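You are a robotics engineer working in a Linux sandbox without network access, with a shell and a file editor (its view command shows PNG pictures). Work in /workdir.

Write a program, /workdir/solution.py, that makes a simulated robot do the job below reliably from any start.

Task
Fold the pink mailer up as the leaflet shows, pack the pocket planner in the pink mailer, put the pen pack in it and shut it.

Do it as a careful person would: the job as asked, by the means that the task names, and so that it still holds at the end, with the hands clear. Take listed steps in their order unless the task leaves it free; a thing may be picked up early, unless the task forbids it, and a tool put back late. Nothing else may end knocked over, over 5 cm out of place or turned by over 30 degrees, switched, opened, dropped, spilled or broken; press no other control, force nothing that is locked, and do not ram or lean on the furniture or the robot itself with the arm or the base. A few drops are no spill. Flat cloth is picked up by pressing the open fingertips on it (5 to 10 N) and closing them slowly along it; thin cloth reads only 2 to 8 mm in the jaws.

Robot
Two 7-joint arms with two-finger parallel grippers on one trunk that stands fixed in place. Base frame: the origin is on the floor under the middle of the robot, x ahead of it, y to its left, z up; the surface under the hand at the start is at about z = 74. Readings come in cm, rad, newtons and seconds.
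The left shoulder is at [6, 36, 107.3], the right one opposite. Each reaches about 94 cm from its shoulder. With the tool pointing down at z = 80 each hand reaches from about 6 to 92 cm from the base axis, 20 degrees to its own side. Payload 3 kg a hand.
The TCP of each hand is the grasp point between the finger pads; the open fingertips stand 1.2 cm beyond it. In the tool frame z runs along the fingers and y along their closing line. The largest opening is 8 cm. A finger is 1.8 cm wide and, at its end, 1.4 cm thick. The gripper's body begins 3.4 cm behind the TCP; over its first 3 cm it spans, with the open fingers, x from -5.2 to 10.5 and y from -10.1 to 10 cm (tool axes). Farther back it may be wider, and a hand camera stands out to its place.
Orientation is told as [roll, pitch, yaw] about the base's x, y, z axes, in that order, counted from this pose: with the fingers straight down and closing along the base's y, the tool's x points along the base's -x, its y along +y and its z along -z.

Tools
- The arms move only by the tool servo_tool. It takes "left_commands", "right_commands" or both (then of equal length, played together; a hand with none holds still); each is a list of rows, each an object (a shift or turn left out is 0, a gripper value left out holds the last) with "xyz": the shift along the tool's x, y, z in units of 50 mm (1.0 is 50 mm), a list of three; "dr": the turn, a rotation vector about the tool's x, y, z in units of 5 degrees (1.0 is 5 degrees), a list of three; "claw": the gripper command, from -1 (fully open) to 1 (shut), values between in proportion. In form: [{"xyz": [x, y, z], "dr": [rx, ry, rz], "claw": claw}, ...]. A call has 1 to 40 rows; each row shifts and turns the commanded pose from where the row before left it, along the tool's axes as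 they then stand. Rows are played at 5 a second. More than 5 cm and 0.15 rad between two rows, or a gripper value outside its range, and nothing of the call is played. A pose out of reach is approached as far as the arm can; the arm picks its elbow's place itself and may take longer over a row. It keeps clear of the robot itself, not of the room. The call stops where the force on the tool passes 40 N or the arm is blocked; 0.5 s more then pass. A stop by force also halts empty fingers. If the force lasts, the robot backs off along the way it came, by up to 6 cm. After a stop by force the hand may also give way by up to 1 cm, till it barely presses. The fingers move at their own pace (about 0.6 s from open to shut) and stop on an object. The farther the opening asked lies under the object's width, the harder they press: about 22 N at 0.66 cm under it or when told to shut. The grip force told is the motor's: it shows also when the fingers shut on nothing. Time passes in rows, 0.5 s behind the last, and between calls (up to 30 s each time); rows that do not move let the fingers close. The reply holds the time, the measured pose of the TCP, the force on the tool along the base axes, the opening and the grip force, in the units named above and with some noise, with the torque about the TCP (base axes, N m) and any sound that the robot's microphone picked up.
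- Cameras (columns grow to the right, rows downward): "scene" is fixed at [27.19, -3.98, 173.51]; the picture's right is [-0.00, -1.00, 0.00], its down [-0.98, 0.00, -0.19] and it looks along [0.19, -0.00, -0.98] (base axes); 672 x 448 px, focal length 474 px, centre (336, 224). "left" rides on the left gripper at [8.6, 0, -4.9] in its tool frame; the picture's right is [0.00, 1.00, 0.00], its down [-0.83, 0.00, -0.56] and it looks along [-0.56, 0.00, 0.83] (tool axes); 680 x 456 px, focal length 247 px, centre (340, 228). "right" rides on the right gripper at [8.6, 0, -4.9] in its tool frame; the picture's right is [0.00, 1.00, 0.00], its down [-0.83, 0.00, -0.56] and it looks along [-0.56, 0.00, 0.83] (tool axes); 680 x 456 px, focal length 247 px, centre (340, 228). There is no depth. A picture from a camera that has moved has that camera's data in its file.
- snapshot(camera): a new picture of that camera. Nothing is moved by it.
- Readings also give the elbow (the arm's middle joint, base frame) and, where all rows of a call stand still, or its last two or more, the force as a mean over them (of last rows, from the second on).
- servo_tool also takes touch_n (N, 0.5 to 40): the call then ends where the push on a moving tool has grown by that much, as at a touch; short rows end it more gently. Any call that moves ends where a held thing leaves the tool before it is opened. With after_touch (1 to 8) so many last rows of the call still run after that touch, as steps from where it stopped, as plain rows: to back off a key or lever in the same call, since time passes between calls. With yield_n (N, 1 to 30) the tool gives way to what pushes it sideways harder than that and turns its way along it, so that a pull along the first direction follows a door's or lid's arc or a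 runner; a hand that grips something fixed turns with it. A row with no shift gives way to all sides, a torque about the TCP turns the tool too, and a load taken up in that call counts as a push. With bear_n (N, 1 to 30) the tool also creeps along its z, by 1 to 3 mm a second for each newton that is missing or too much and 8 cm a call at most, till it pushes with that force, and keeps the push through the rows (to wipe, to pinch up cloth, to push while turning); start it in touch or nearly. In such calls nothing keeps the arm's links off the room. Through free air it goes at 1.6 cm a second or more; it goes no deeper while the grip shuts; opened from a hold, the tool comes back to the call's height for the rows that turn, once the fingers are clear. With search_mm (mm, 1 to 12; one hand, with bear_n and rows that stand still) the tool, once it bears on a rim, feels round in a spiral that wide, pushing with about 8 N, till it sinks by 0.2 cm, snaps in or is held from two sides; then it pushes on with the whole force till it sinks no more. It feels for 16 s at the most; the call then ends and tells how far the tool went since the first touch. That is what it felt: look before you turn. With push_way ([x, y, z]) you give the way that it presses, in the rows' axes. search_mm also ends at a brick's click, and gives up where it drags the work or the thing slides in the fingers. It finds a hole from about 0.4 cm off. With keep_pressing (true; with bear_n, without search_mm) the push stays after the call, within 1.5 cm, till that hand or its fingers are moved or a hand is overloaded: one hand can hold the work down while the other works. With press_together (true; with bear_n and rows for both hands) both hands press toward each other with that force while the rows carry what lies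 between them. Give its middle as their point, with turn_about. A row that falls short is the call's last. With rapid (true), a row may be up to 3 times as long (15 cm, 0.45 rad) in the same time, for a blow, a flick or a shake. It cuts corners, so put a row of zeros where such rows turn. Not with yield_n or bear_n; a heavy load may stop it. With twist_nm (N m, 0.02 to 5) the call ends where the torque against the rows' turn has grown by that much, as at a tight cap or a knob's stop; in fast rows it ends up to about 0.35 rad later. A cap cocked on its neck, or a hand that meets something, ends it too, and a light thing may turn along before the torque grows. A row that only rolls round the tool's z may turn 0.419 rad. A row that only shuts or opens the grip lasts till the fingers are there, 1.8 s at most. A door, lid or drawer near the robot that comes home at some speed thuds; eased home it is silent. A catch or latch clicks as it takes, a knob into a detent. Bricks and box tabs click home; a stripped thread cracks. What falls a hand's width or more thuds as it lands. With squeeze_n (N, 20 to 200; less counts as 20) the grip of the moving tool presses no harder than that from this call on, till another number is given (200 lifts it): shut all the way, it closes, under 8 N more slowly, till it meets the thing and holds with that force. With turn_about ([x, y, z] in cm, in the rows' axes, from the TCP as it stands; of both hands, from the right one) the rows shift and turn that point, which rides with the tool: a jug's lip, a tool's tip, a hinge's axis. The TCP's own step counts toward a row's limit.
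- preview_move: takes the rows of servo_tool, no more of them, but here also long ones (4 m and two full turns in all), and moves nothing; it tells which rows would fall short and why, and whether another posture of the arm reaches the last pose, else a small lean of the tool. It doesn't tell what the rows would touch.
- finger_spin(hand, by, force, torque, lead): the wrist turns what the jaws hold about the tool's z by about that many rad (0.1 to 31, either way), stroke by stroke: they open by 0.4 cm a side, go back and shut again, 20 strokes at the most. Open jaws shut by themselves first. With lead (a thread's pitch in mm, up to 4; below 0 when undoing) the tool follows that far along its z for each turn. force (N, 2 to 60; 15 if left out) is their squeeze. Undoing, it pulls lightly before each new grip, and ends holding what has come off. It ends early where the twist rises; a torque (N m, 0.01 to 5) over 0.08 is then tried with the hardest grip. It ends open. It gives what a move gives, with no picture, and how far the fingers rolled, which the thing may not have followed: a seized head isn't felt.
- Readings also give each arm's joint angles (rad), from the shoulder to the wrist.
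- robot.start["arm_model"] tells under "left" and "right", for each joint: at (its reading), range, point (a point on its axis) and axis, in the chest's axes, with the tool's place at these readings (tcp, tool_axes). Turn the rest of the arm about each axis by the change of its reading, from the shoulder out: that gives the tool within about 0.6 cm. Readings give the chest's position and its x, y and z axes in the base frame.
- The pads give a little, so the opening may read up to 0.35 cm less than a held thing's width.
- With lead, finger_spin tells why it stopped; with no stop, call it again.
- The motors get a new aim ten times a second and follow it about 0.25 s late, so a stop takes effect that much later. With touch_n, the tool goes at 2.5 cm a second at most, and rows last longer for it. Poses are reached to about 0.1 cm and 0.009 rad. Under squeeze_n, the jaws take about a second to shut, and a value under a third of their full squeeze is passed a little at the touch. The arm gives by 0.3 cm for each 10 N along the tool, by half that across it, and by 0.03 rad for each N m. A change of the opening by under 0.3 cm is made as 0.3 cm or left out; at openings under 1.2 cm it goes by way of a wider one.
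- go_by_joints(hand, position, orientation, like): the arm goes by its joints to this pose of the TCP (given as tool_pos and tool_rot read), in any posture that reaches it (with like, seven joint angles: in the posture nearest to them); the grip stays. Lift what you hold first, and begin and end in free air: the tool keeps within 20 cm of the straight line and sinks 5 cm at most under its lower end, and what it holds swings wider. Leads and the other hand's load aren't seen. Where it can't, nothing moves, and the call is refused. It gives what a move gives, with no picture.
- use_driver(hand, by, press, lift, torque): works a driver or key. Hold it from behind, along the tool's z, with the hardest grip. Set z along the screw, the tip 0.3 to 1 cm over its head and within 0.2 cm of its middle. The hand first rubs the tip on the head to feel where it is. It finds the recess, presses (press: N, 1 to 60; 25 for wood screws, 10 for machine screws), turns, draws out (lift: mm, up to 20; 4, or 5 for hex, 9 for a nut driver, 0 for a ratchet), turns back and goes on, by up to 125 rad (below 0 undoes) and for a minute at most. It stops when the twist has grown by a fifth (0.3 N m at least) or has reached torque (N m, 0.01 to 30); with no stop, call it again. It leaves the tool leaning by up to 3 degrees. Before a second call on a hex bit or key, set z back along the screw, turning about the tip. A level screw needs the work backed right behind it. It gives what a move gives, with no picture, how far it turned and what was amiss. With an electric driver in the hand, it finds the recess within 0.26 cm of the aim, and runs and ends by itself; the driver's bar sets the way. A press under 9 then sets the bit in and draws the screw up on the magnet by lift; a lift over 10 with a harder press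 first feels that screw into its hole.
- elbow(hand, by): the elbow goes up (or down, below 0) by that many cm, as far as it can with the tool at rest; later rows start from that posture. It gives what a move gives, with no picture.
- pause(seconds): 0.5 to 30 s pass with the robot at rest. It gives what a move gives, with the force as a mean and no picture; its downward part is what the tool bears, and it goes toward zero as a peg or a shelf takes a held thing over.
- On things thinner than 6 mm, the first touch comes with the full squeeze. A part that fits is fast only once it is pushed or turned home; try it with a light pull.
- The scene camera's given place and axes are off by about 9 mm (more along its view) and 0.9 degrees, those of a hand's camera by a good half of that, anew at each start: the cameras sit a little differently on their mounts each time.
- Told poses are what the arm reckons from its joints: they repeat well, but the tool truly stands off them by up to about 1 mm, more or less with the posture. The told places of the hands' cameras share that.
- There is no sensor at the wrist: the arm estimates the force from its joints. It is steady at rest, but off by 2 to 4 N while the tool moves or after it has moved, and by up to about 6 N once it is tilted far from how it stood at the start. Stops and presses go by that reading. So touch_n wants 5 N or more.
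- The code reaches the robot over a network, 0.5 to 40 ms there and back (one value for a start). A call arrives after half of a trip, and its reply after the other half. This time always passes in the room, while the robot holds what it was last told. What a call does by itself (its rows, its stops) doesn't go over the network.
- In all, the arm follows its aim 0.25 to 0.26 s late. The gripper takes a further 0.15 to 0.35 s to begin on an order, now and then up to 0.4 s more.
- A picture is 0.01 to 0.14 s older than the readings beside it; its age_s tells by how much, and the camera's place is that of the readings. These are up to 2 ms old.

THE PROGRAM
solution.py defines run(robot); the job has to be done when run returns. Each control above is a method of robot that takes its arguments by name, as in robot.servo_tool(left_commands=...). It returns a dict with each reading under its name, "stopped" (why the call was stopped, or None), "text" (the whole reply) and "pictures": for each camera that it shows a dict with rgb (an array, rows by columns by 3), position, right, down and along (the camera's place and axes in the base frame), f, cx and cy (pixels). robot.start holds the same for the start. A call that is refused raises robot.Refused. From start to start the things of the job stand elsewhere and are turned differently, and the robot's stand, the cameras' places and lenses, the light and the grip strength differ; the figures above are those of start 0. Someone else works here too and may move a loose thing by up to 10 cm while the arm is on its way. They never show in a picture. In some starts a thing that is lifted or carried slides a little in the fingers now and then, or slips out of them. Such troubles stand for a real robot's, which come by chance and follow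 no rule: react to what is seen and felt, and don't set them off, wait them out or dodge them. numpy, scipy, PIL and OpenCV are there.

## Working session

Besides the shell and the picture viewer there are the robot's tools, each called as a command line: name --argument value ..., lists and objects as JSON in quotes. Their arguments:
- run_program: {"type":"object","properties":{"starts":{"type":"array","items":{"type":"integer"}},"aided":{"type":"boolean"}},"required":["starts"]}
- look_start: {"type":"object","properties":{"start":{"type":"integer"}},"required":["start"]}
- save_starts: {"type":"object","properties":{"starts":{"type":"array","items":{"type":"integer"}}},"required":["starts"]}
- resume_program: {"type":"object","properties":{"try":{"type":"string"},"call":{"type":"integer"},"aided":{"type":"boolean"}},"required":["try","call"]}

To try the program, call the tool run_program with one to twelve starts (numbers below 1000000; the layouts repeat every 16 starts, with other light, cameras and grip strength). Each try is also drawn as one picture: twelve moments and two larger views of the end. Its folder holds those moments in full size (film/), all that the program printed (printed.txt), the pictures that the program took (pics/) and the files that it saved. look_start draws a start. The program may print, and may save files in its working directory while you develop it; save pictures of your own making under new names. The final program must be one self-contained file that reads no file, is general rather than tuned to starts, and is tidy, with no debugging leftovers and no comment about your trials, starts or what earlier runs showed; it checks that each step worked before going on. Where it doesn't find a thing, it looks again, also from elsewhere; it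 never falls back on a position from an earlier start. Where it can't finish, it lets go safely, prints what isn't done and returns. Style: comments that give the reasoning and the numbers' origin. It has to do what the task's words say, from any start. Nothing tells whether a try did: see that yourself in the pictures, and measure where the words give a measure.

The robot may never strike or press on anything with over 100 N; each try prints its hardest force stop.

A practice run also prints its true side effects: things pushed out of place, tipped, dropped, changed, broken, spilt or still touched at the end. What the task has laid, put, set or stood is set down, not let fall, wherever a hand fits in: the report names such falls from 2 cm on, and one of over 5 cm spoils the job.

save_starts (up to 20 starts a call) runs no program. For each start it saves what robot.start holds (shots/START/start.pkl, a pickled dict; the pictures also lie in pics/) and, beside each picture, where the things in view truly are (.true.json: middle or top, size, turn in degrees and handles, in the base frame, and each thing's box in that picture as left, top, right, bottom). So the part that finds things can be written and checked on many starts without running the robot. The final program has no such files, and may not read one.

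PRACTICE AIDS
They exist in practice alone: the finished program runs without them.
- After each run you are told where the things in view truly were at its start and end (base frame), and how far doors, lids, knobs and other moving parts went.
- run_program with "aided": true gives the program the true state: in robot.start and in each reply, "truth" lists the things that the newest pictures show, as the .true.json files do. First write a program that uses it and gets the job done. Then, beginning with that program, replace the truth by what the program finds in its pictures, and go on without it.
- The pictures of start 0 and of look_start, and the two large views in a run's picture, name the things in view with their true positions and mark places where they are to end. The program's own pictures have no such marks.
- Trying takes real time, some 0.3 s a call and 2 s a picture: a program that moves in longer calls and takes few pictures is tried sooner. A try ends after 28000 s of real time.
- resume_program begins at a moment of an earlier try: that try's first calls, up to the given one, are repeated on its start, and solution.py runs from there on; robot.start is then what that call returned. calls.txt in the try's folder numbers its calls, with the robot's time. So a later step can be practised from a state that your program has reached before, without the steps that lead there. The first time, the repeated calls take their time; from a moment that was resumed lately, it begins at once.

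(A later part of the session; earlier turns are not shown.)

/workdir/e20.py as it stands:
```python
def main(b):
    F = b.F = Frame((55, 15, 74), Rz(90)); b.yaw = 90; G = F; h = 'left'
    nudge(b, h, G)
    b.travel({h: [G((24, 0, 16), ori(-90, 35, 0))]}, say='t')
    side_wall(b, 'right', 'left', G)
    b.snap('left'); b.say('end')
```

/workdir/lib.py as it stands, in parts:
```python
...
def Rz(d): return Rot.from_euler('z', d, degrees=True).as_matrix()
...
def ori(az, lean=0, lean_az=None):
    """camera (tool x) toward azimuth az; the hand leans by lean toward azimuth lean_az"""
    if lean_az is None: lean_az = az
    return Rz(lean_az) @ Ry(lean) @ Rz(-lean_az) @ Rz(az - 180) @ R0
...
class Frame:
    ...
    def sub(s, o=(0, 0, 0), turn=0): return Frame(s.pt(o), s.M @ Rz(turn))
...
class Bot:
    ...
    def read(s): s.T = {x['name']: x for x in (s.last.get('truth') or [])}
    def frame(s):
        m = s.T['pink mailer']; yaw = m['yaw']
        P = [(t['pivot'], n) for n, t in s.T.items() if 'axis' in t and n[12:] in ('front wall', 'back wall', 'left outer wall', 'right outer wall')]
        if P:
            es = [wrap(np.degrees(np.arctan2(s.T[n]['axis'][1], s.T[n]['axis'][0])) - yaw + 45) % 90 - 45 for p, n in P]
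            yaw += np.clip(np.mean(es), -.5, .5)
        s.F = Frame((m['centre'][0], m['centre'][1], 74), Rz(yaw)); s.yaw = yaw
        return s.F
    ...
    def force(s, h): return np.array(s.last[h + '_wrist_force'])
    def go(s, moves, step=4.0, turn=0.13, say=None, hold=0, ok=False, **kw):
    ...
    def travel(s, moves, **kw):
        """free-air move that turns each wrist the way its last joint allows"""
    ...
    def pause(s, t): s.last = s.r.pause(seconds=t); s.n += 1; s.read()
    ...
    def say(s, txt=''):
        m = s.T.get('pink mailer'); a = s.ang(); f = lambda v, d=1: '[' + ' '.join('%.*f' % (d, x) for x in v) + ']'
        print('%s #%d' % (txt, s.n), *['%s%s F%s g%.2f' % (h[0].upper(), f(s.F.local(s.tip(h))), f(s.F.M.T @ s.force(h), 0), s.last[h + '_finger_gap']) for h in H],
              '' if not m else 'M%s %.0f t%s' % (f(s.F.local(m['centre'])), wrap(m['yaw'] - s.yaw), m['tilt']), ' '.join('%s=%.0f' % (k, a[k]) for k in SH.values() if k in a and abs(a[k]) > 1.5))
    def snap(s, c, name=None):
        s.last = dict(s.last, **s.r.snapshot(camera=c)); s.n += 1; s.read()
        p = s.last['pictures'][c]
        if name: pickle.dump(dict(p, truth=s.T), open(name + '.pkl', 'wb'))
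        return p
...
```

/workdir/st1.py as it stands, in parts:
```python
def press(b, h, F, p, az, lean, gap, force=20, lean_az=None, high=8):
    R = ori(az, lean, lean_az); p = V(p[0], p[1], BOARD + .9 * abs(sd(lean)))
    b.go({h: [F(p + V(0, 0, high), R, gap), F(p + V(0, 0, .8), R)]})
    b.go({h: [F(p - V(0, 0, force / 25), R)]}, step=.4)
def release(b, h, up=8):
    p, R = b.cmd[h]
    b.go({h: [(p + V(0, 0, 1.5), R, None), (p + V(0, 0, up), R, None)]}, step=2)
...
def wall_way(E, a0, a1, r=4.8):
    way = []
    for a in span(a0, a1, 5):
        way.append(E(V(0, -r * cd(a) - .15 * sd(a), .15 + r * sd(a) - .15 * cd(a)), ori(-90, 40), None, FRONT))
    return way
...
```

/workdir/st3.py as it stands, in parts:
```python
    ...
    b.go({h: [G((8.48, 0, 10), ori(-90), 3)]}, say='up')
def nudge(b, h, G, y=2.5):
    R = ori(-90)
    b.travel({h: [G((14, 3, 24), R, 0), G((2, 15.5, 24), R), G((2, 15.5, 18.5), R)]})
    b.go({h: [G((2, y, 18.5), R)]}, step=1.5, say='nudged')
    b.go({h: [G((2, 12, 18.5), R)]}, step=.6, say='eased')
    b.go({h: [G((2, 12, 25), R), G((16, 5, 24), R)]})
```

View /workdir/runs/045_start1/film.png

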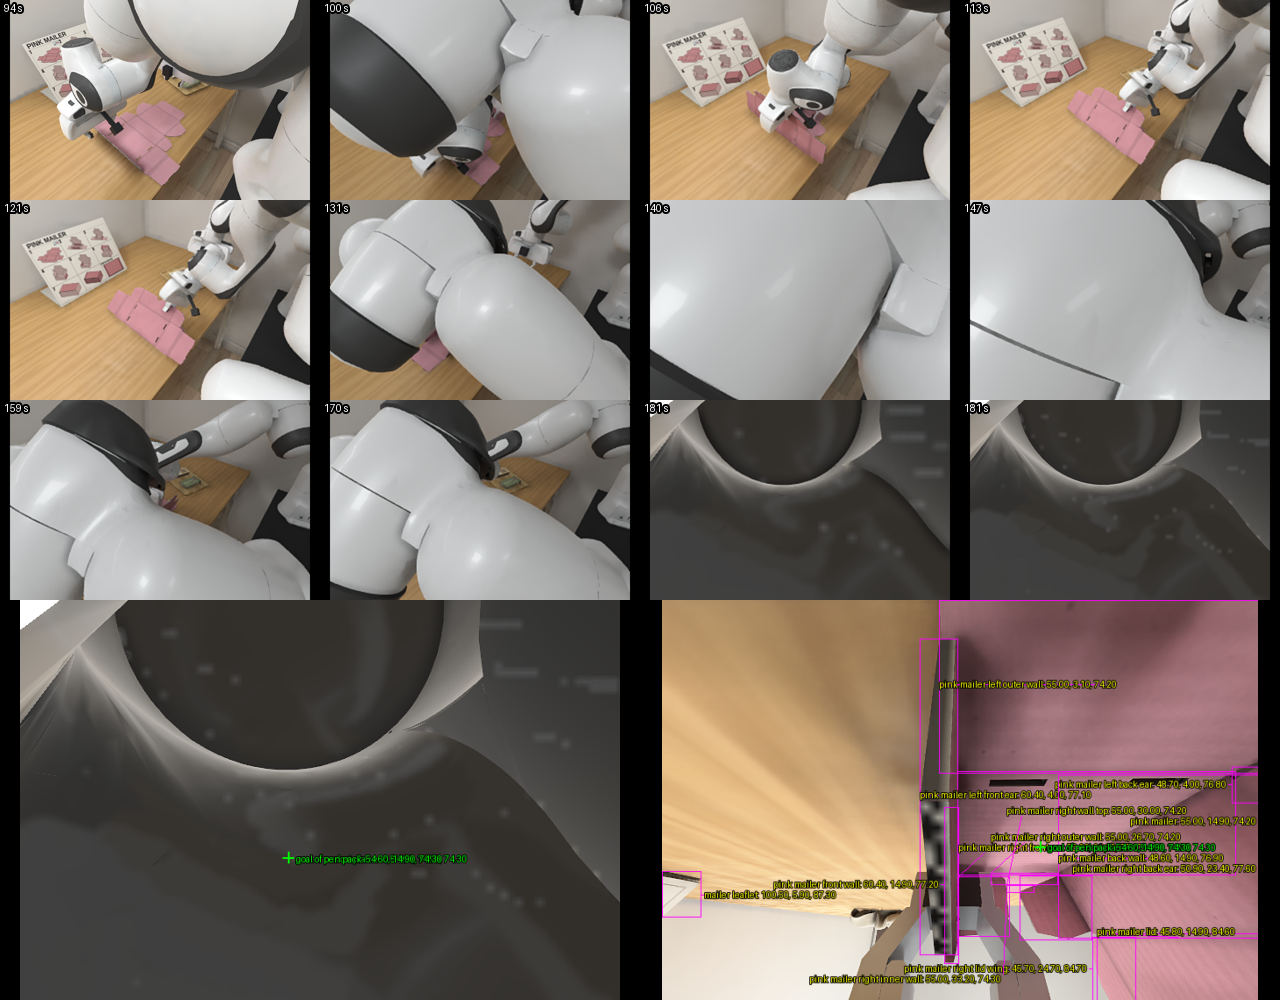

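```bash
cd /workdir; python3 - <<'E'
s=open('st3.py').read()
i=s.index('def nudge')
s=s[:i]+'''def nudge(b, h, G, y=3):
    R = ori(0, 25)
    b.travel({h: [G((15, 3, 18), R, 0), G((15, 16, 19), R), G((6, 16, 19), R)]})
    b.go({h: [G((6, y, 19), R)]}, step=1.5, say='nudged')
    b.go({h: [G((6, 12, 19), R)]}, step=.6, say='eased')
    b.go({h: [G((18, 12, 19), R)]})
'''
open('st3.py','w').write(s)
E
cat lib.py st1.py st2.py st3.py e20.py > solution.py
```

```text
(no output)
```

resume_program --try "044_start1" --call 64 --aided true

```text
start 1: the program ran to its end; ended at 216 s after 16 calls; force stops 0; side effects: order box front is still touched; picture: runs/046_start1/film.png
truly, at the start (base frame, cm): pink mailer middle [54.0, 7.7, 74.1], turned 6.0 degrees; pocket planner middle [54.4, -24.8, 75.2], turned -108.0 degrees; pink mailer inside top [54.0, 8.1, 74.3], turned 6.0 degrees; pen pack middle [63.6, -28.1, 75.2], turned -113.0 degrees; pink mailer back wall middle [53.1, 16.1, 74.1], turned to -0.0 degrees (shut 90.0, open 0.0); pink mailer lid middle [52.2, 24.2, 74.1], turned to -0.0 degrees (shut 90.0, open 0.0); pink mailer left back ear middle [42.3, 14.7, 74.1], turned to 0.0 degrees (shut 90.0, open 0.0); pink mailer right back ear middle [63.9, 17.1, 74.1], turned to 0.0 degrees (shut 90.0, open 0.0); pink mailer left lid wing middle [42.4, 23.2, 74.1], turned to 0.0 degrees (shut 90.0, open 0.0); pink mailer right lid wing middle [62.0, 25.3, 74.1], turned to 0.0 degrees (shut 90.0, open 0.0); pink mailer left outer wall middle [42.3, 6.4, 74.1], turned to -0.0 degrees (shut 90.0, open 0.0); pink mailer tuck flap middle [51.3, 32.0, 74.1], turned to -0.0 degrees (shut 90.0, open 0.0); pink mailer right outer wall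 middle [65.8, 9.1, 74.1], turned to -0.0 degrees (shut 90.0, open 0.0); pink mailer left wall top middle [39.0, 6.1, 74.1], turned to 0.0 degrees (shut 90.0, open 0.0); pink mailer front wall middle [54.9, -0.5, 74.1], turned to 0.0 degrees (shut 90.0, open 0.0); pink mailer right wall top middle [69.0, 9.4, 74.1], turned to 0.0 degrees (shut 90.0, open 0.0)
truly, at the end (base frame, cm): pink mailer middle [54.9, 14.9, 74.1], turned 90.0 degrees; pink mailer inside top [54.5, 14.9, 74.3], turned 90.0 degrees; pink mailer right inner wall middle [55.0, 24.9, 80.7], turned to 64.9 degrees (shut 90.0, open 0.0); pink mailer left front ear middle [60.3, 4.0, 77.0], turned to 0.0 degrees (shut 90.0, open 0.0); pink mailer front wall middle [60.3, 14.9, 77.1], turned to 89.5 degrees (shut 90.0, open 0.0); pink mailer right wall top middle [55.0, 27.5, 79.1], turned to 37.0 degrees (shut 90.0, open 0.0); pink mailer right lid wing middle [47.2, 24.8, 85.1], turned to -1.3 degrees (shut 90.0, open 0.0); pink mailer right back ear middle [51.3, 23.6, 77.4], turned to 87.0 degrees (shut 90.0, open 0.0); pink mailer right front ear middle [58.0, 23.4, 77.0], turned to 89.9 degrees (shut 90.0, open 0.0); pink mailer right outer wall middle [55.0, 25.6, 76.5], turned to 51.1 degrees (shut 90.0, open 0.0); pink mailer left outer wall middle [54.8, 3.1, 74.2], turned to 0.6 degrees (shut 90.0, open 0.0); pink mailer lid middle [47.2, 15.0, 85.1], turned to 0.4 degrees (shut 90.0, open 0.0); pink mailer left wall top middle [54.8, -0.2, 74.2], turned to 1.2 degrees (shut 90.0, open 0.0); pink mailer left back ear middle [48.9, 4.1, 76.9], turned to 0.2 degrees (shut 90.0, open 0.0); pink mailer back wall middle [48.9, 15.0, 77.1], turned to 78.0 degrees (shut 90.0, open 0.0); pink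 mailer left inner wall middle [54.8, -3.4, 74.4], turned to 1.3 degrees (shut 90.0, open 0.0)
truly, parts that move: pink mailer back wall turns from 90 (shut) to 0 (open) degrees: -0 at the start, -0 to 89.7 on the way, 78 at the end; pink mailer lid turns from 90 (shut) to 0 (open) degrees: -0 at the start, -0.5 to 11.5 on the way, 0.4 at the end; pink mailer left back ear turns from 90 (shut) to 0 (open) degrees: 0 at the start, 0 to 0.2 on the way, 0.2 at the end; pink mailer right back ear turns from 90 (shut) to 0 (open) degrees: 0 at the start, 0 to 97.7 on the way, 87 at the end; pink mailer left lid wing turns from 90 (shut) to 0 (open) degrees: 0 at the start, 0 to 0 on the way, 0 at the end; pink mailer right lid wing turns from 90 (shut) to 0 (open) degrees: 0 at the start, -1.4 to 0 on the way, -1.3 at the end; pink mailer left outer wall turns from 90 (shut) to 0 (open) degrees: -0 at the start, -0 to 2.5 on the way, 0.6 at the end; pink mailer tuck flap turns from 90 (shut) to 0 (open) degrees: -0 at the start, -0 to -0 on the way, -0 at the end
nudged #2 L[6.1 3.0 19.1] F[2 6 -1] g0.00 R[-5.3 -5.6 3.5] F[-4 -4 -2] g0.32 M[0.0 -0.4 0.3] -4 t1 F=88 B=90 L=12 rf=92 rb=89
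eased #3 L[6.0 12.0 19.1] F[0 -0 -1] g0.00 R[-5.0 -5.4 3.5] F[1 -0 0] g0.27 M[-0.1 -0.0 0.2] 0 t0 F=89 B=79 rf=92 rb=89
t #5 L[24.0 0.0 16.0] F[-0 2 -2] g0.00 R[-5.0 -5.4 3.5] F[-0 -0 -1] g0.27 M[-0.1 -0.0 0.2] 0 t0 F=89 B=79 rf=92 rb=89
rolled #6 L[24.4 0.0 9.2] F[-0 0 -1] g0.00 R[-5.6 -5.4 4.6] F[1 -1 -1] g0.27 M[-0.3 0.1 2.0] 0 t8 F=89 B=78 rf=92 rb=89 lO=2
under #7 L[20.9 0.0 2.0] F[-0 -1 -2] g0.00 R[-5.6 -5.3 4.6] F[1 -1 -2] g0.27 M[-0.3 0.1 2.0] 0 t8 F=89 B=78 rf=92 rb=89 lO=2
raised #8 L[10.3 -0.1 10.6] F[1 -0 -2] g0.00 R[-5.0 -5.4 3.4] F[-1 -0 1] g0.27 M[-0.1 0.1 0.2] 0 t0 F=90 B=77 rf=92 rb=89 rO=84 rT=7 rI=6
level #9 L[8.8 -0.0 6.8] F[0 1 2] g7.10 R[-5.1 -5.4 3.4] F[-2 -1 1] g0.27 M[-0.2 0.1 0.1] 0 t0 F=90 B=78 rf=92 rb=97 rO=90 rT=70 rI=16
30 #10 L[7.6 -0.0 4.6] F[1 -1 3] g6.34 R[-5.1 -5.4 3.4] F[-2 1 3] g0.27 M[-0.2 0.1 0.1] 0 t0 F=90 B=78 rf=92 rb=98 rO=90 rT=67 rI=51
60 #11 L[7.9 0.0 3.2] F[-1 -1 2] g3.59 R[-5.0 -5.4 3.4] F[-0 -0 2] g0.27 M[-0.1 0.1 0.1] 0 t0 F=90 B=78 rf=92 rb=89 rO=88 rT=63 rI=86
near #12 L[8.3 -0.0 3.1] F[-3 -2 -1] g1.51 R[-4.8 -5.3 3.4] F[2 -0 2] g0.27 M[0.1 0.1 0.2] 0 t0 F=90 B=78 rf=90 rb=89 rO=90 rT=58 rI=111
pinch #13 L[8.4 0.1 3.1] F[-1 0 -1] g0.86 R[-4.9 -5.3 3.4] F[0 0 3] g0.27 M[-0.0 0.1 0.2] 0 t0 F=90 B=79 rf=90 rb=90 rO=90 rT=58 rI=121
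open #14 L[8.5 0.0 3.2] F[-2 0 0] g3.00 R[-4.9 -5.4 3.4] F[-0 1 2] g0.27 M[-0.0 0.1 0.1] 0 t0 F=90 B=80 rf=90 rb=89 rO=89 rT=51 rI=110
up #15 L[8.4 -0.0 10.1] F[1 -0 -1] g2.96 R[-5.0 -5.3 3.4] F[0 0 2] g0.27 M[-0.1 0.1 0.1] 0 t0 F=90 B=78 rf=90 rb=87 rO=51 rT=37 rI=65
end #16 L[8.4 -0.0 10.1] F[1 -0 -1] g2.96 R[-5.0 -5.3 3.4] F[0 0 2] g0.27 M[-0.1 0.1 0.1] 0 t0 F=90 B=78 rf=90 rb=87 rO=51 rT=37 rI=65
```

```bash
cd /workdir; cat runs/043*/printed.txt | cut -c1-200; cat > e21.py <<'E'
def main(b):
    F = b.F = Frame((55, 15, 74), Rz(90)); b.yaw = 90; G = F; h = 'left'
    b.say()
    for x, z, g in ((8.48, 2.8, 0), (8.48, 2.5, 0), (8.48, 2.2, 0), (8.48, 2.2, 3), (8.48, 10, 3)):
        b.go({h: [G((x, 0, z), ori(-90), g)]}, hold=3, say='')
    b.snap(h)
E
cat lib.py st1.py st2.py st3.py e21.py > solution.py
```

```text
 #0 L[7.9 0.0 2.7] F[-2 2 1] g3.97 R[-5.0 -5.4 3.4] F[1 2 -1] g0.27 M[0.1 0.0 0.1] 0 t0 F=90 B=25 rf=92 rO=90 rT=100 rI=48
 #1 L[8.0 -0.0 2.9] F[-3 1 -2] g3.00 R[-5.0 -5.4 3.4] F[1 0 -1] g0.27 M[0.1 0.0 0.2] -1 t0 F=90 B=25 rf=91 rO=90 rT=99 rI=55
 #2 L[8.2 -0.0 2.9] F[-6 -1 -1] g2.14 R[-4.9 -5.3 3.4] F[4 0 -1] g0.27 M[0.3 0.0 0.2] -1 t0 F=90 B=25 rf=89 rO=89 rT=98 rI=63
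 #3 L[8.3 -0.0 3.1] F[-5 -0 2] g1.78 R[-4.9 -5.4 3.4] F[4 -0 -2] g0.27 M[0.2 0.0 0.2] -1 t0 F=90 B=25 rf=89 rO=89 rT=86 rI=79
 #4 L[8.5 -0.0 3.2] F[-1 1 2] g0.90 R[-5.1 -5.5 3.4] F[1 -1 -2] g0.27 M[0.0 -0.1 0.1] 0 t0 F=90 B=25 rf=90 rO=90 rT=70 rI=110
 #5 L[8.5 -0.0 3.2] F[-3 1 -0] g0.90 R[-5.0 -5.4 3.4] F[2 1 -0] g0.27 M[0.1 0.0 0.2] -1 t0 F=90 B=25 rf=90 rO=90 rT=70 rI=110
 #6 L[8.5 -0.0 3.2] F[0 4 12] g0.90 R[-5.1 -5.4 3.4] F[2 -1 -2] g0.27 M[0.0 0.0 0.1] -1 t0 F=90 B=25 rf=90 rO=90 rT=70 rI=110
 #7 L[8.5 -0.1 3.2] F[-0 4 20] g0.90 R[-5.1 -5.4 3.4] F[2 -1 -2] g0.27 M[0.0 0.0 0.1] -1 t0 F=90 B=25 rf=90 rO=90 rT=71 rI=109
 #8 L[8.5 -0.0 3.2] F[-0 1 -1] g3.00 R[-5.1 -5.4 3.4] F[1 1 -1] g0.27 M[0.0 0.0 0.2] 0 t0 F=90 B=25 rf=90 rO=90 rT=77 rI=102
 #9 L[8.5 0.0 9.9] F[-0 -0 0] g3.00 R[-5.1 -5.4 3.4] F[1 1 -0] g0.27 M[0.0 0.0 0.2] 0 t0 F=90 B=25 rf=90 rO=90 rT=77 rI=102
```

resume_program --try "046_start1" --call 77 --aided true

```text
start 1: the program ran to its end; ended at 220 s after 6 calls; force stops 0; side effects: order box front is still touched; picture: runs/047_start1/film.png
truly, at the start (base frame, cm): pink mailer middle [54.0, 7.7, 74.1], turned 6.0 degrees; pocket planner middle [54.4, -24.8, 75.2], turned -108.0 degrees; pink mailer inside top [54.0, 8.1, 74.3], turned 6.0 degrees; pen pack middle [63.6, -28.1, 75.2], turned -113.0 degrees; pink mailer back wall middle [53.1, 16.1, 74.1], turned to -0.0 degrees (shut 90.0, open 0.0); pink mailer lid middle [52.2, 24.2, 74.1], turned to -0.0 degrees (shut 90.0, open 0.0); pink mailer left back ear middle [42.3, 14.7, 74.1], turned to 0.0 degrees (shut 90.0, open 0.0); pink mailer right back ear middle [63.9, 17.1, 74.1], turned to 0.0 degrees (shut 90.0, open 0.0); pink mailer left lid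 wing middle [42.4, 23.2, 74.1], turned to 0.0 degrees (shut 90.0, open 0.0); pink mailer right lid wing middle [62.0, 25.3, 74.1], turned to 0.0 degrees (shut 90.0, open 0.0); pink mailer left outer wall middle [42.3, 6.4, 74.1], turned to -0.0 degrees (shut 90.0, open 0.0); pink mailer tuck flap middle [51.3, 32.0, 74.1], turned to -0.0 degrees (shut 90.0, open 0.0); pink mailer right outer wall middle [65.8, 9.1, 74.1], turned to -0.0 degrees (shut 90.0, open 0.0); pink mailer left wall top middle [39.0, 6.1, 74.1], turned to 0.0 degrees (shut 90.0, open 0.0); pink mailer front wall middle [54.9, -0.5, 74.1], turned to 0.0 degrees (shut 90.0, open 0.0); pink mailer right wall top middle [69.0, 9.4, 74.1], turned to 0.0 degrees (shut 90.0, open 0.0)
truly, at the end (base frame, cm): pink mailer middle [54.9, 14.9, 74.2], turned 90.0 degrees; pink mailer inside top [54.5, 14.9, 74.3], turned 90.0 degrees; pink mailer right inner wall middle [55.0, 24.7, 80.5], turned to 70.6 degrees (shut 90.0, open 0.0); pink mailer left front ear middle [60.3, 4.0, 77.0], turned to 0.0 degrees (shut 90.0, open 0.0); pink mailer front wall middle [60.3, 14.9, 77.1], turned to 89.5 degrees (shut 90.0, open 0.0); pink mailer right wall top middle [55.0, 27.4, 79.1], turned to 36.4 degrees (shut 90.0, open 0.0); pink mailer right lid wing middle [47.3, 24.8, 85.1], turned to -1.3 degrees (shut 90.0, open 0.0); pink mailer right back ear middle [51.3, 23.6, 77.4], turned to 86.7 degrees (shut 90.0, open 0.0); pink mailer right front ear middle [58.0, 23.4, 77.0], turned to 89.9 degrees (shut 90.0, open 0.0); pink mailer right outer wall middle [55.0, 25.6, 76.5], turned to 51.8 degrees (shut 90.0, open 0.0); pink mailer left outer wall middle [54.8, 3.1, 74.2], turned to 0.6 degrees (shut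 90.0, open 0.0); pink mailer lid middle [47.3, 15.0, 85.1], turned to 0.4 degrees (shut 90.0, open 0.0); pink mailer left wall top middle [54.8, -0.2, 74.2], turned to 1.2 degrees (shut 90.0, open 0.0); pink mailer left back ear middle [48.9, 4.1, 76.9], turned to 0.1 degrees (shut 90.0, open 0.0); pink mailer back wall middle [48.9, 14.9, 77.1], turned to 78.5 degrees (shut 90.0, open 0.0); pink mailer left inner wall middle [54.8, -3.4, 74.4], turned to 1.3 degrees (shut 90.0, open 0.0)
truly, parts that move: pink mailer back wall turns from 90 (shut) to 0 (open) degrees: -0 at the start, -0 to 89.7 on the way, 78.5 at the end; pink mailer lid turns from 90 (shut) to 0 (open) degrees: -0 at the start, -0.5 to 11.5 on the way, 0.4 at the end; pink mailer left back ear turns from 90 (shut) to 0 (open) degrees: 0 at the start, 0 to 0.2 on the way, 0.1 at the end; pink mailer right back ear turns from 90 (shut) to 0 (open) degrees: 0 at the start, 0 to 97.7 on the way, 86.7 at the end; pink mailer left lid wing turns from 90 (shut) to 0 (open) degrees: 0 at the start, 0 to 0 on the way, 0 at the end; pink mailer right lid wing turns from 90 (shut) to 0 (open) degrees: 0 at the start, -1.4 to 0 on the way, -1.3 at the end; pink mailer left outer wall turns from 90 (shut) to 0 (open) degrees: -0 at the start, -0 to 2.5 on the way, 0.6 at the end; pink mailer tuck flap turns from 90 (shut) to 0 (open) degrees: -0 at the start, -0 to -0 on the way, -0 at the end
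 #0 L[8.4 0.0 3.1] F[-1 0 -1] g0.86 R[-4.9 -5.3 3.4] F[0 0 3] g0.27 M[-0.0 0.1 0.2] 0 t0 F=90 B=79 rf=90 rb=90 rO=90 rT=58 rI=121
 #1 L[8.4 -0.0 3.1] F[-3 -0 3] g0.86 R[-4.9 -5.3 3.4] F[2 0 3] g0.27 M[-0.0 0.1 0.1] 0 t0 F=90 B=80 rf=90 rb=90 rO=90 rT=58 rI=121
 #2 L[8.4 -0.0 3.1] F[-1 3 12] g0.86 R[-4.9 -5.3 3.4] F[2 -0 2] g0.27 M[-0.0 0.1 0.1] 0 t0 F=90 B=80 rf=90 rb=90 rO=90 rT=59 rI=121
 #3 L[8.4 -0.0 3.1] F[0 6 21] g0.86 R[-4.9 -5.3 3.4] F[2 -1 2] g0.27 M[-0.0 0.1 0.1] 0 t0 F=90 B=80 rf=90 rb=90 rO=90 rT=59 rI=120
 #4 L[8.3 -0.1 3.1] F[-1 -0 -0] g3.00 R[-5.0 -5.4 3.4] F[1 1 3] g0.27 M[-0.1 0.1 0.1] 0 t0 F=90 B=80 rf=90 rb=89 rO=89 rT=54 rI=107
 #5 L[8.5 0.0 10.0] F[1 -0 0] g2.96 R[-5.1 -5.4 3.4] F[0 1 4] g0.27 M[-0.1 0.1 0.1] 0 t0 F=90 B=78 rf=90 rb=87 rO=52 rT=36 rI=71
```

```bash
cd /workdir; cat > e22.py <<'E'
def main(b):
    F = b.frame(); E = F.sub((0, -5.4, 0))
    b.travel({'left': [F((0, -14, 15), ori(-90, 40), 0)], 'right': [F((0, 10, 15), ori(90))]})
    press(b, 'right', F, (0, 4), 90, 22, 6, 20)
    b.go({'left': wall_way(E, 55, 130)}, say='over')
    for a in (140, 146, 152, 158, 164):
        b.go({'left': wall_way(E, a, a)}, say=str(a))
        if np.linalg.norm(b.force('left')) > 22: break
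    b.pause(4)
    b.go({'left': wall_way(E, a, 65) + [E((0, -7, 9), ori(-90, 20))]}, say='front')
    b.pause(10); b.say()
    release(b, 'right')
E
cat lib.py st1.py st2.py st3.py e22.py > solution.py
```

```text
(no output)
```

resume_program --try "038_start1" --call 37 --aided true

```text
start 1: the program ran to its end; ended at 131 s after 12 calls; force stops 0; side effects: none; picture: runs/048_start1/film.png
truly, at the start (base frame, cm): pink mailer middle [54.0, 7.7, 74.1], turned 6.0 degrees; pocket planner middle [54.4, -24.8, 75.2], turned -108.0 degrees; pink mailer inside top [54.0, 8.1, 74.3], turned 6.0 degrees; pen pack middle [63.6, -28.1, 75.2], turned -113.0 degrees; pink mailer back wall middle [53.1, 16.1, 74.1], turned to -0.0 degrees (shut 90.0, open 0.0); pink mailer lid middle [52.2, 24.2, 74.1], turned to -0.0 degrees (shut 90.0, open 0.0); pink mailer left back ear middle [42.3, 14.7, 74.1], turned to 0.0 degrees (shut 90.0, open 0.0); pink mailer right back ear middle [63.9, 17.1, 74.1], turned to 0.0 degrees (shut 90.0, open 0.0); pink mailer left lid wing middle [42.4, 23.2, 74.1], turned to 0.0 degrees (shut 90.0, open 0.0); pink mailer right lid wing middle [62.0, 25.3, 74.1], turned to 0.0 degrees (shut 90.0, open 0.0); pink mailer left outer wall middle [42.3, 6.4, 74.1], turned to -0.0 degrees (shut 90.0, open 0.0); pink mailer tuck flap middle [51.3, 32.0, 74.1], turned to -0.0 degrees (shut 90.0, open 0.0); pink mailer right outer wall middle [65.8, 9.1, 74.1], turned to -0.0 degrees (shut 90.0, open 0.0); pink mailer left wall top middle [39.0, 6.1, 74.1], turned to 0.0 degrees (shut 90.0, open 0.0); pink mailer front wall middle [54.9, -0.5, 74.1], turned to 0.0 degrees (shut 90.0, open 0.0); pink mailer right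 wall top middle [69.0, 9.4, 74.1], turned to 0.0 degrees (shut 90.0, open 0.0)
truly, at the end (base frame, cm): pink mailer middle [53.7, 22.2, 74.2], turned 174.0 degrees; pink mailer inside top [53.7, 21.8, 74.3], turned 174.0 degrees; pink mailer back wall middle [52.9, 13.8, 74.2], turned to 0.1 degrees (shut 90.0, open 0.0); pink mailer front wall middle [54.2, 27.4, 77.1], turned to 92.2 degrees (shut 90.0, open 0.0); pink mailer right front ear middle [44.1, 29.9, 77.0], turned to -37.6 degrees (shut 90.0, open 0.0); pink mailer left front ear middle [64.7, 27.9, 77.0], turned to -37.6 degrees (shut 90.0, open 0.0); pink mailer left back ear middle [63.7, 12.9, 74.2], turned to 0.1 degrees (shut 90.0, open 0.0); pink mailer right back ear middle [42.1, 15.1, 74.2], turned to 0.1 degrees (shut 90.0, open 0.0); pink mailer lid middle [52.1, 5.7, 74.2], turned to -0.1 degrees (shut 90.0, open 0.0); pink mailer left outer wall middle [65.5, 21.0, 74.2], turned to 0.0 degrees (shut 90.0, open 0.0); pink mailer right outer wall middle [42.0, 23.3, 74.2], turned to 0.1 degrees (shut 90.0, open 0.0); pink mailer left lid wing middle [61.9, 4.7, 74.2], turned to 0.6 degrees (shut 90.0, open 0.0); pink mailer right lid wing middle [42.3, 6.6, 74.2], turned to 0.0 degrees (shut 90.0, open 0.0); pink mailer left wall top middle [68.7, 20.7, 74.2], turned to 0.1 degrees (shut 90.0, open 0.0); pink mailer right wall top middle [38.7, 23.7, 74.2], turned to 0.1 degrees (shut 90.0, open 0.0); pink mailer left inner wall middle [71.9, 20.4, 74.2], turned to 0.0 degrees (shut 90.0, open 0.0)
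truly, parts that move: pink mailer back wall turns from 90 (shut) to 0 (open) degrees: -0 at the start, -0 to 0.2 on the way, 0.1 at the end; pink mailer lid turns from 90 (shut) to 0 (open) degrees: -0 at the start, -0.1 to -0 on the way, -0.1 at the end; pink mailer left back ear turns from 90 (shut) to 0 (open) degrees: 0 at the start, 0 to 0.1 on the way, 0.1 at the end; pink mailer right back ear turns from 90 (shut) to 0 (open) degrees: 0 at the start, 0 to 0.1 on the way, 0.1 at the end; pink mailer left lid wing turns from 90 (shut) to 0 (open) degrees: 0 at the start, 0 to 0.6 on the way, 0.6 at the end; pink mailer right lid wing turns from 90 (shut) to 0 (open) degrees: 0 at the start, 0 to 0 on the way, 0 at the end; pink mailer left outer wall turns from 90 (shut) to 0 (open) degrees: -0 at the start, -0 to 0.1 on the way, 0 at the end; pink mailer tuck flap turns from 90 (shut) to 0 (open) degrees: -0 at the start, -0 to -0 on the way, 0 at the end
over #4 L[0.0 -3.2 3.4] F[2 -3 -1] g0.00 R[-0.3 4.0 0.6] F[3 1 16] g6.01 M[-0.1 -0.1 0.2] -0 t0 F=131
140 #5 L[0.0 -2.7 3.0] F[4 -6 2] g0.00 R[-0.3 4.0 0.6] F[3 0 16] g6.01 M[-0.1 -0.1 0.1] -0 t0 F=138 lf=-5 rf=-5
146 #6 L[0.0 -2.5 2.8] F[6 -8 9] g0.00 R[-0.3 4.0 0.6] F[3 1 16] g6.01 M[-0.1 -0.1 0.1] -0 t0 F=141 lf=-12 rf=-12
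152 #7 L[0.0 -2.4 2.6] F[5 -10 16] g0.00 R[-0.3 4.0 0.6] F[3 1 16] g6.01 M[-0.1 -0.1 0.1] -0 t0 F=144 lf=-20 rf=-20
158 #8 L[-0.0 -2.3 2.5] F[7 -12 23] g0.00 R[-0.3 4.0 0.6] F[2 1 16] g6.01 M[-0.1 -0.1 0.1] -0 t0 F=149 lf=-32 rf=-32
front #10 L[-0.0 -12.4 9.0] F[0 -0 -1] g0.00 R[-0.3 4.0 0.6] F[3 2 17] g6.01 M[-0.1 -0.1 0.2] -0 t0 F=92 lf=-38 rf=-38
 #11 L[-0.0 -12.4 9.0] F[0 -1 -1] g0.00 R[-0.3 4.0 0.6] F[3 1 16] g6.01 M[-0.1 -0.1 0.2] -0 t0 F=92 lf=-38 rf=-38
```

```bash
cd /workdir; tail -12 runs/043*/calls.txt; cat > e23.py <<'E'
def main(b):
    F = b.F = Frame((55, 15, 74), Rz(90)); b.yaw = 90; G = F; h = 'left'
    b.say()
    b.go({h: [G((8.48, 0, 7.5), ori(-90), 0)]}, hold=3, say='')
    for z in (6.4, 6.2, 6, 5.7, 5.4):
        b.go({h: [G((8.3, 0, z), ori(-90), 0)]}, hold=3, say=''); print([l for l in b.last['text'].split('\n') if 'sound' in l or 'click' in l], b.last.get('sound'))
    b.go({h: [G((8.3, 0, 10), ori(-90), 0)]}, step=1, say='up')
    b.pause(10); b.say()
    b.travel({h: [G((3, 0, 14), ori(-90, 0), 8)]}); b.snap(h)
    b.snap('right')
E
cat lib.py st1.py st2.py st3.py e23.py > solution.py
```

```text
69 192.3 s servo_tool
70 193.8 s servo_tool
71 195.1 s servo_tool
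72 196.4 s servo_tool
73 198.2 s servo_tool
74 199.6 s servo_tool
75 200.9 s servo_tool
76 202.2 s servo_tool
77 203.5 s servo_tool
78 205.7 s servo_tool
79 207.2 s servo_tool
80 207.3 s snapshot
```

resume_program --try "043_start1" --call 80 --aided true

```text
start 1: the program ran to its end; ended at 229 s after 9 calls; force stops 0; side effects: order box front is still touched; picture: runs/049_start1/film.png
truly, at the start (base frame, cm): pink mailer middle [54.0, 7.7, 74.1], turned 6.0 degrees; pocket planner middle [54.4, -24.8, 75.2], turned -108.0 degrees; pink mailer inside top [54.0, 8.1, 74.3], turned 6.0 degrees; pen pack middle [63.6, -28.1, 75.2], turned -113.0 degrees; pink mailer back wall middle [53.1, 16.1, 74.1], turned to -0.0 degrees (shut 90.0, open 0.0); pink mailer lid middle [52.2, 24.2, 74.1], turned to -0.0 degrees (shut 90.0, open 0.0); pink mailer left back ear middle [42.3, 14.7, 74.1], turned to 0.0 degrees (shut 90.0, open 0.0); pink mailer right back ear middle [63.9, 17.1, 74.1], turned to 0.0 degrees (shut 90.0, open 0.0); pink mailer left lid wing middle [42.4, 23.2, 74.1], turned to 0.0 degrees (shut 90.0, open 0.0); pink mailer right lid wing middle [62.0, 25.3, 74.1], turned to 0.0 degrees (shut 90.0, open 0.0); pink mailer left outer wall middle [42.3, 6.4, 74.1], turned to -0.0 degrees (shut 90.0, open 0.0); pink mailer tuck flap middle [51.3, 32.0, 74.1], turned to -0.0 degrees (shut 90.0, open 0.0); pink mailer right outer wall middle [65.8, 9.1, 74.1], turned to -0.0 degrees (shut 90.0, open 0.0); pink mailer left wall top middle [39.0, 6.1, 74.1], turned to 0.0 degrees (shut 90.0, open 0.0); pink mailer front wall middle [54.9, -0.5, 74.1], turned to 0.0 degrees (shut 90.0, open 0.0); pink mailer right wall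 top middle [69.0, 9.4, 74.1], turned to 0.0 degrees (shut 90.0, open 0.0)
truly, at the end (base frame, cm): pink mailer middle [55.0, 15.0, 74.2], turned 90.0 degrees; pink mailer inside top [54.6, 15.0, 74.3], turned 90.0 degrees; pink mailer left front ear middle [60.4, 4.1, 77.0], turned to 0.0 degrees (shut 90.0, open 0.0); pink mailer right wall top middle [55.1, 23.5, 80.1], turned to 88.6 degrees (shut 90.0, open 0.0); pink mailer front wall middle [60.4, 15.0, 77.1], turned to 89.8 degrees (shut 90.0, open 0.0); pink mailer right inner wall middle [55.1, 23.1, 77.2], turned to 90.7 degrees (shut 90.0, open 0.0); pink mailer right outer wall middle [55.1, 23.9, 77.1], turned to 89.5 degrees (shut 90.0, open 0.0); pink mailer right front ear middle [58.1, 23.5, 77.0], turned to 89.5 degrees (shut 90.0, open 0.0); pink mailer left outer wall middle [55.0, 3.2, 74.2], turned to 0.7 degrees (shut 90.0, open 0.0); pink mailer left wall top middle [54.9, -0.1, 74.2], turned to 1.2 degrees (shut 90.0, open 0.0); pink mailer right back ear middle [47.1, 25.9, 75.3], turned to 0.1 degrees (shut 90.0, open 0.0); pink mailer left inner wall middle [54.9, -3.3, 74.4], turned to 1.2 degrees (shut 90.0, open 0.0); pink mailer left back ear middle [47.0, 4.2, 75.4], turned to 0.6 degrees (shut 90.0, open 0.0); pink mailer back wall middle [46.9, 15.0, 75.4], turned to 24.9 degrees (shut 90.0, open 0.0); pink mailer right lid wing middle [39.5, 24.9, 78.8], turned to 0.3 degrees (shut 90.0, open 0.0); pink mailer lid middle [39.5, 15.1, 78.8], turned to -0.3 degrees (shut 90.0, open 0.0)
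truly, parts that move: pink mailer back wall turns from 90 (shut) to 0 (open) degrees: -0 at the start, -0 to 25 on the way, 24.9 at the end; pink mailer lid turns from 90 (shut) to 0 (open) degrees: -0 at the start, -0.3 to -0 on the way, -0.3 at the end; pink mailer left back ear turns from 90 (shut) to 0 (open) degrees: 0 at the start, 0 to 0.6 on the way, 0.6 at the end; pink mailer right back ear turns from 90 (shut) to 0 (open) degrees: 0 at the start, 0 to 0.1 on the way, 0.1 at the end; pink mailer left lid wing turns from 90 (shut) to 0 (open) degrees: 0 at the start, 0 to 0.5 on the way, 0.5 at the end; pink mailer right lid wing turns from 90 (shut) to 0 (open) degrees: 0 at the start, 0 to 0.3 on the way, 0.3 at the end; pink mailer left outer wall turns from 90 (shut) to 0 (open) degrees: -0 at the start, -0 to 0.8 on the way, 0.7 at the end; pink mailer tuck flap turns from 90 (shut) to 0 (open) degrees: -0 at the start, -0 to -0 on the way, -0 at the end
 #0 L[8.5 0.0 9.9] F[-0 -0 0] g3.00 R[-5.1 -5.4 3.4] F[0 1 -0] g0.27 M[0.0 0.0 0.2] 0 t0 F=90 B=25 rf=90 rO=90 rT=77 rI=102
 #1 L[8.5 -0.0 7.6] F[1 -1 -1] g0.00 R[-5.1 -5.4 3.4] F[1 1 0] g0.27 M[0.0 0.0 0.2] 0 t0 F=90 B=25 rf=90 rO=90 rT=78 rI=102
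 #2 L[8.3 -0.0 6.4] F[-0 -1 -1] g0.00 R[-5.1 -5.4 3.4] F[0 1 0] g0.27 M[0.0 0.0 0.2] 0 t0 F=90 B=25 rf=90 rO=90 rT=79 rI=101
[] None
  NOTE 3 heard: click, click
 #3 L[8.3 -0.1 6.4] F[0 -0 3] g0.00 R[-5.1 -5.4 3.4] F[0 1 -1] g0.27 M[0.0 0.0 0.2] 0 t0 F=90 B=25 rf=90 rO=90 rT=81 rI=98
['heard: click, click'] None
 #4 L[8.3 -0.1 6.4] F[-0 2 7] g0.00 R[-5.1 -5.4 3.4] F[0 0 -2] g0.27 M[0.0 0.0 0.2] 0 t0 F=90 B=25 rf=90 rO=90 rT=81 rI=98
[] None
 #5 L[8.2 -0.1 6.3] F[-1 3 14] g0.00 R[-5.1 -5.4 3.4] F[0 -0 -2] g0.27 M[0.0 0.0 0.2] 0 t0 F=90 B=25 rf=90 rO=90 rT=86 rI=94
[] None
 #6 L[8.2 -0.1 6.2] F[-1 5 20] g0.00 R[-5.1 -5.4 3.4] F[0 -0 -2] g0.27 M[0.0 0.0 0.2] 0 t0 F=90 B=25 rf=90 rO=90 rT=90 rI=91
[] None
up #7 L[8.3 -0.0 10.1] F[0 -1 -1] g0.00 R[-5.1 -5.4 3.4] F[0 1 -1] g0.27 M[0.0 0.0 0.2] 0 t0 F=90 B=25 rf=90 rO=90 rT=89 rI=91
 #8 L[8.3 -0.0 10.0] F[-0 -1 -1] g0.00 R[-5.1 -5.4 3.4] F[0 0 -0] g0.27 M[0.0 0.0 0.2] 0 t0 F=90 B=25 rf=90 rO=90 rT=89 rI=91
  NOTE 9 left hand out of reach, approached as far as the arm can: row 1 (row 1: the arm would meet the other arm; short by 1.7 cm and 0.0 rad)
FAIL #9 L[7.9 -0.0 10.4] F[0 -1 -2] g7.98 R[-5.1 -5.4 3.4] F[0 1 -0] g0.27 M[0.0 0.0 0.2] 0 t0 F=90 B=25 rf=90 rO=90 rT=89 rI=91
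[[-0.834, 0.545, 1.052, 2.321, -0.789, 0.691, -2.337], [-1.888, -1.009, 2.407, 1.62, 1.426, 0.866, -1.778]]
```

```bash
cd /workdir; cat runs/039*/printed.txt | cut -c1-170; echo; cat runs/040*/printed.txt | cut -c1-170; cat runs/041*/printed.txt | cut -c1-170 | head -20
```

```text
pinch #2 L[0.0 -5.6 2.6] F[-1 2 2] R[0.1 24.9 15.1] F[1 0 0] M[0.0 -0.1 0.2] -0 t0 F=85
(10, 80, 0.4) #5 L[0.1 -5.2 4.2] F[-0 -9 1] R[-0.0 20.3 0.6] F[5 2 21] M[0.0 -0.1 1.2] 1 t7 F=84 B=4 L=3
(25, 70, 0.5) #6 L[0.1 -4.4 6.9] F[-0 -14 2] R[-0.1 20.3 0.6] F[4 3 20] M[-0.0 0.2 2.7] 1 t19 F=79 B=12 L=8
(45, 45, 0.5) #7 L[0.0 -2.4 9.9] F[-1 -9 6] R[-0.1 20.4 0.6] F[5 3 21] M[-0.0 1.3 3.8] -0 t42 F=51 B=42
(65, 15, 0.5) #8 L[0.0 0.2 12.2] F[3 -9 10] R[-0.1 20.4 0.6] F[5 4 22] M[-0.1 2.8 5.0] -0 t63 F=20 B=63
(82, 0, 0.5) #9 L[0.0 3.5 13.2] F[3 -6 16] R[-0.1 20.4 0.6] F[4 3 20] M[-0.0 4.5 5.5] -0 t81 F=2 B=81
free #10 L[0.0 3.5 13.2] F[5 -4 17] R[0.1 45.0 14.1] F[0 0 -2] M[-0.0 4.5 5.5] -0 t81 F=2 B=82
(115, 0, 0.5) #11 L[-0.1 11.0 12.2] F[-1 3 16] R[0.1 45.0 14.1] F[0 -1 -1] M[-0.1 7.6 5.1] 1 t114 F=2 B=114
(135, -5, 0.3) #12 L[-0.0 14.3 9.4] F[-3 1 5] R[0.1 44.9 14.1] F[-0 -0 -2] M[0.0 8.6 4.0] 1 t137 F=-6 B=136
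(85, 20, 0) #14 L[0.0 5.1 13.3] F[-3 0 2] R[0.0 45.0 14.1] F[-0 -0 -2] M[-0.0 4.4 5.5] -0 t89 F=16 B=89
(40, 55, 0) #15 L[-0.0 -2.7 9.4] F[-0 -0 1] R[0.1 44.9 14.1] F[-1 -0 -2] M[-0.0 1.2 3.6] -0 t39 F=56 B=68
(0, 92, 0) #16 L[0.0 -5.3 2.5] F[-0 1 -0] R[0.1 44.9 14.1] F[-1 -0 -1] M[0.0 -0.1 0.2] -0 t0 F=92 B=68
open #17 L[-0.0 -5.4 2.4] F[-0 1 -1] R[0.0 44.9 14.1] F[-0 -0 -1] M[-0.0 1.3 0.8] 1 t7 F=33 B=68
up #18 L[0.0 -5.4 9.4] F[-1 1 0] R[0.0 44.9 14.1] F[-0 0 -2] M[-0.0 1.2 0.1] 1 t0 F=30 B=70
end #19 L[0.0 -5.4 9.4] F[-1 1 0] R[0.0 44.9 14.1] F[-0 0 -2] M[-0.0 1.2 0.1] 1 t0 F=30 B=70

 #0 L[-0.1 5.1 13.3] F[-3 0 2] R[0.4 45.1 14.1] F[-0 -0 -2] M[-0.1 4.5 5.5] -1 t89 F=16 B=89
(45, 45, 0) #1 L[-0.0 -2.2 9.9] F[-1 1 -1] R[0.4 45.1 14.1] F[-0 -1 -1] M[-0.1 1.7 3.9] 0 t43 F=47 B=68
 #2 L[0.1 -2.3 10.0] F[-0 1 -1] R[0.4 45.1 14.1] F[-1 -1 -1] M[0.1 1.6 3.9] 0 t43 F=47 B=68
(135, -5, 0.3) #3 L[-0.0 14.4 9.4] F[-1 -1 6] R[0.4 45.1 14.1] F[-1 -0 -1] M[0.0 8.6 4.0] 1 t138 F=-7 B=136 L=2
(45, 45, 0) #4 L[0.1 -2.2 10.0] F[0 -0 0] R[0.4 45.1 14.1] F[-1 -0 -1] M[0.0 1.7 3.9] 0 t43 F=47 B=68
(135, -5, 0.3) #5 L[0.0 14.4 9.4] F[-1 -1 3] R[0.4 45.1 14.1] F[0 -0 -2] M[0.1 8.7 3.9] 1 t138 F=-7 B=136 L=2
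(45, 45, 0) #6 L[0.1 -2.3 10.0] F[0 1 1] R[0.4 45.1 14.1] F[1 -1 -0] M[0.1 1.6 3.9] 0 t43 F=47 B=68
(135, -5, 0.3) #7 L[0.0 14.4 9.4] F[-1 -1 4] R[0.4 45.1 14.1] F[0 -0 -1] M[0.1 8.7 4.0] 0 t138 F=-7 B=136 L=2
 #8 L[0.0 14.4 9.4] F[-1 -1 4] R[0.4 45.1 14.1] F[0 -0 -1] M[0.0 8.7 4.0] 0 t138 F=-7 B=136 L=2
(45, 45, 0) #9 L[0.1 -2.2 10.0] F[1 1 0] R[0.4 45.1 14.1] F[1 -0 -1] M[0.1 1.6 3.9] 0 t43 F=47 B=68
(135, -5, 0.3) #10 L[0.0 14.3 9.5] F[-2 -0 6] R[0.4 45.1 14.1] F[0 -0 -1] M[0.0 8.6 4.0] 0 t137 F=-6 B=136
(143, -12, 0.3) #11 L[-0.0 15.6 8.6] F[-1 3 13] R[0.4 45.1 14.1] F[0 -0 -1] M[0.1 9.3 3.9] 0 t147 F=-14 B=139 L=8 lb=-2 rb=-2 lO=-2 rO=-2
(150, -18, 0.3) #12 L[0.0 16.2 7.4] F[-2 3 9] R[0.4 45.1 14.1] F[0 0 -1] M[0.1 9.3 4.0] 0 t163 F=-29 B=140 L=23 lb=-4 rb=-4 lO=-2 rO=-2
(45, 45, 0) #14 L[0.1 -2.3 10.0] F[-3 -1 -0] R[0.4 45.1 14.1] F[0 0 -1] M[0.1 1.6 3.9] 0 t43 F=46 B=70 L=9
pinch #3 L[5.0 -6.3 3.4] F[0 -0 1] R[3.0 25.0 15.0] F[2 1 0] M[0.0 -0.1 0.2] -0 t0 F=75
  NOTE 6 left hand out of reach, approached as far as the arm can: row 20 (row 20: the arm would meet the other arm; short by 0.3 cm and 0.0 rad)
85 #6 L[5.0 3.3 14.0] F[9 -11 26] R[2.9 20.3 0.6] F[3 3 22] M[-0.0 4.2 5.4] -0 t77 F=13 B=78 rO=2
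FAIL #6 L[5.0 3.3 14.0] F[9 -11 26] R[2.9 20.3 0.6] F[3 3 22] M[-0.0 4.2 5.4] -0 t77 F=13 B=78 rO=2
```

```bash
cd /workdir; cat > e21.py <<'E'
def main(b):
    F = b.F = Frame((55, 15, 74), Rz(90)); b.yaw = 90; G = F; h = 'left'
    b.say()
    for x, z, g in ((8.4, 2.2, 1.8), (8.4, 1.9, 1.8), (8.4, 1.6, 1.8), (8.4, 1.3, 1.8), (8.4, 1., 1.8), (8.45, 1., 1.3), (8.48, 1., 0), (8.48, 1., 1.3), (8.48, .7, 1.3), (8.48, 2, 1.3), (8.48, 2.2, 3), (8.48, 10, 3)):
        b.go({h: [G((x, 0, z), ori(-90), g)]}, hold=3, say='', ok=True)
    b.snap(h)
E
cat lib.py st1.py st2.py st3.py e21.py > solution.py
```

```text
(no output)
```

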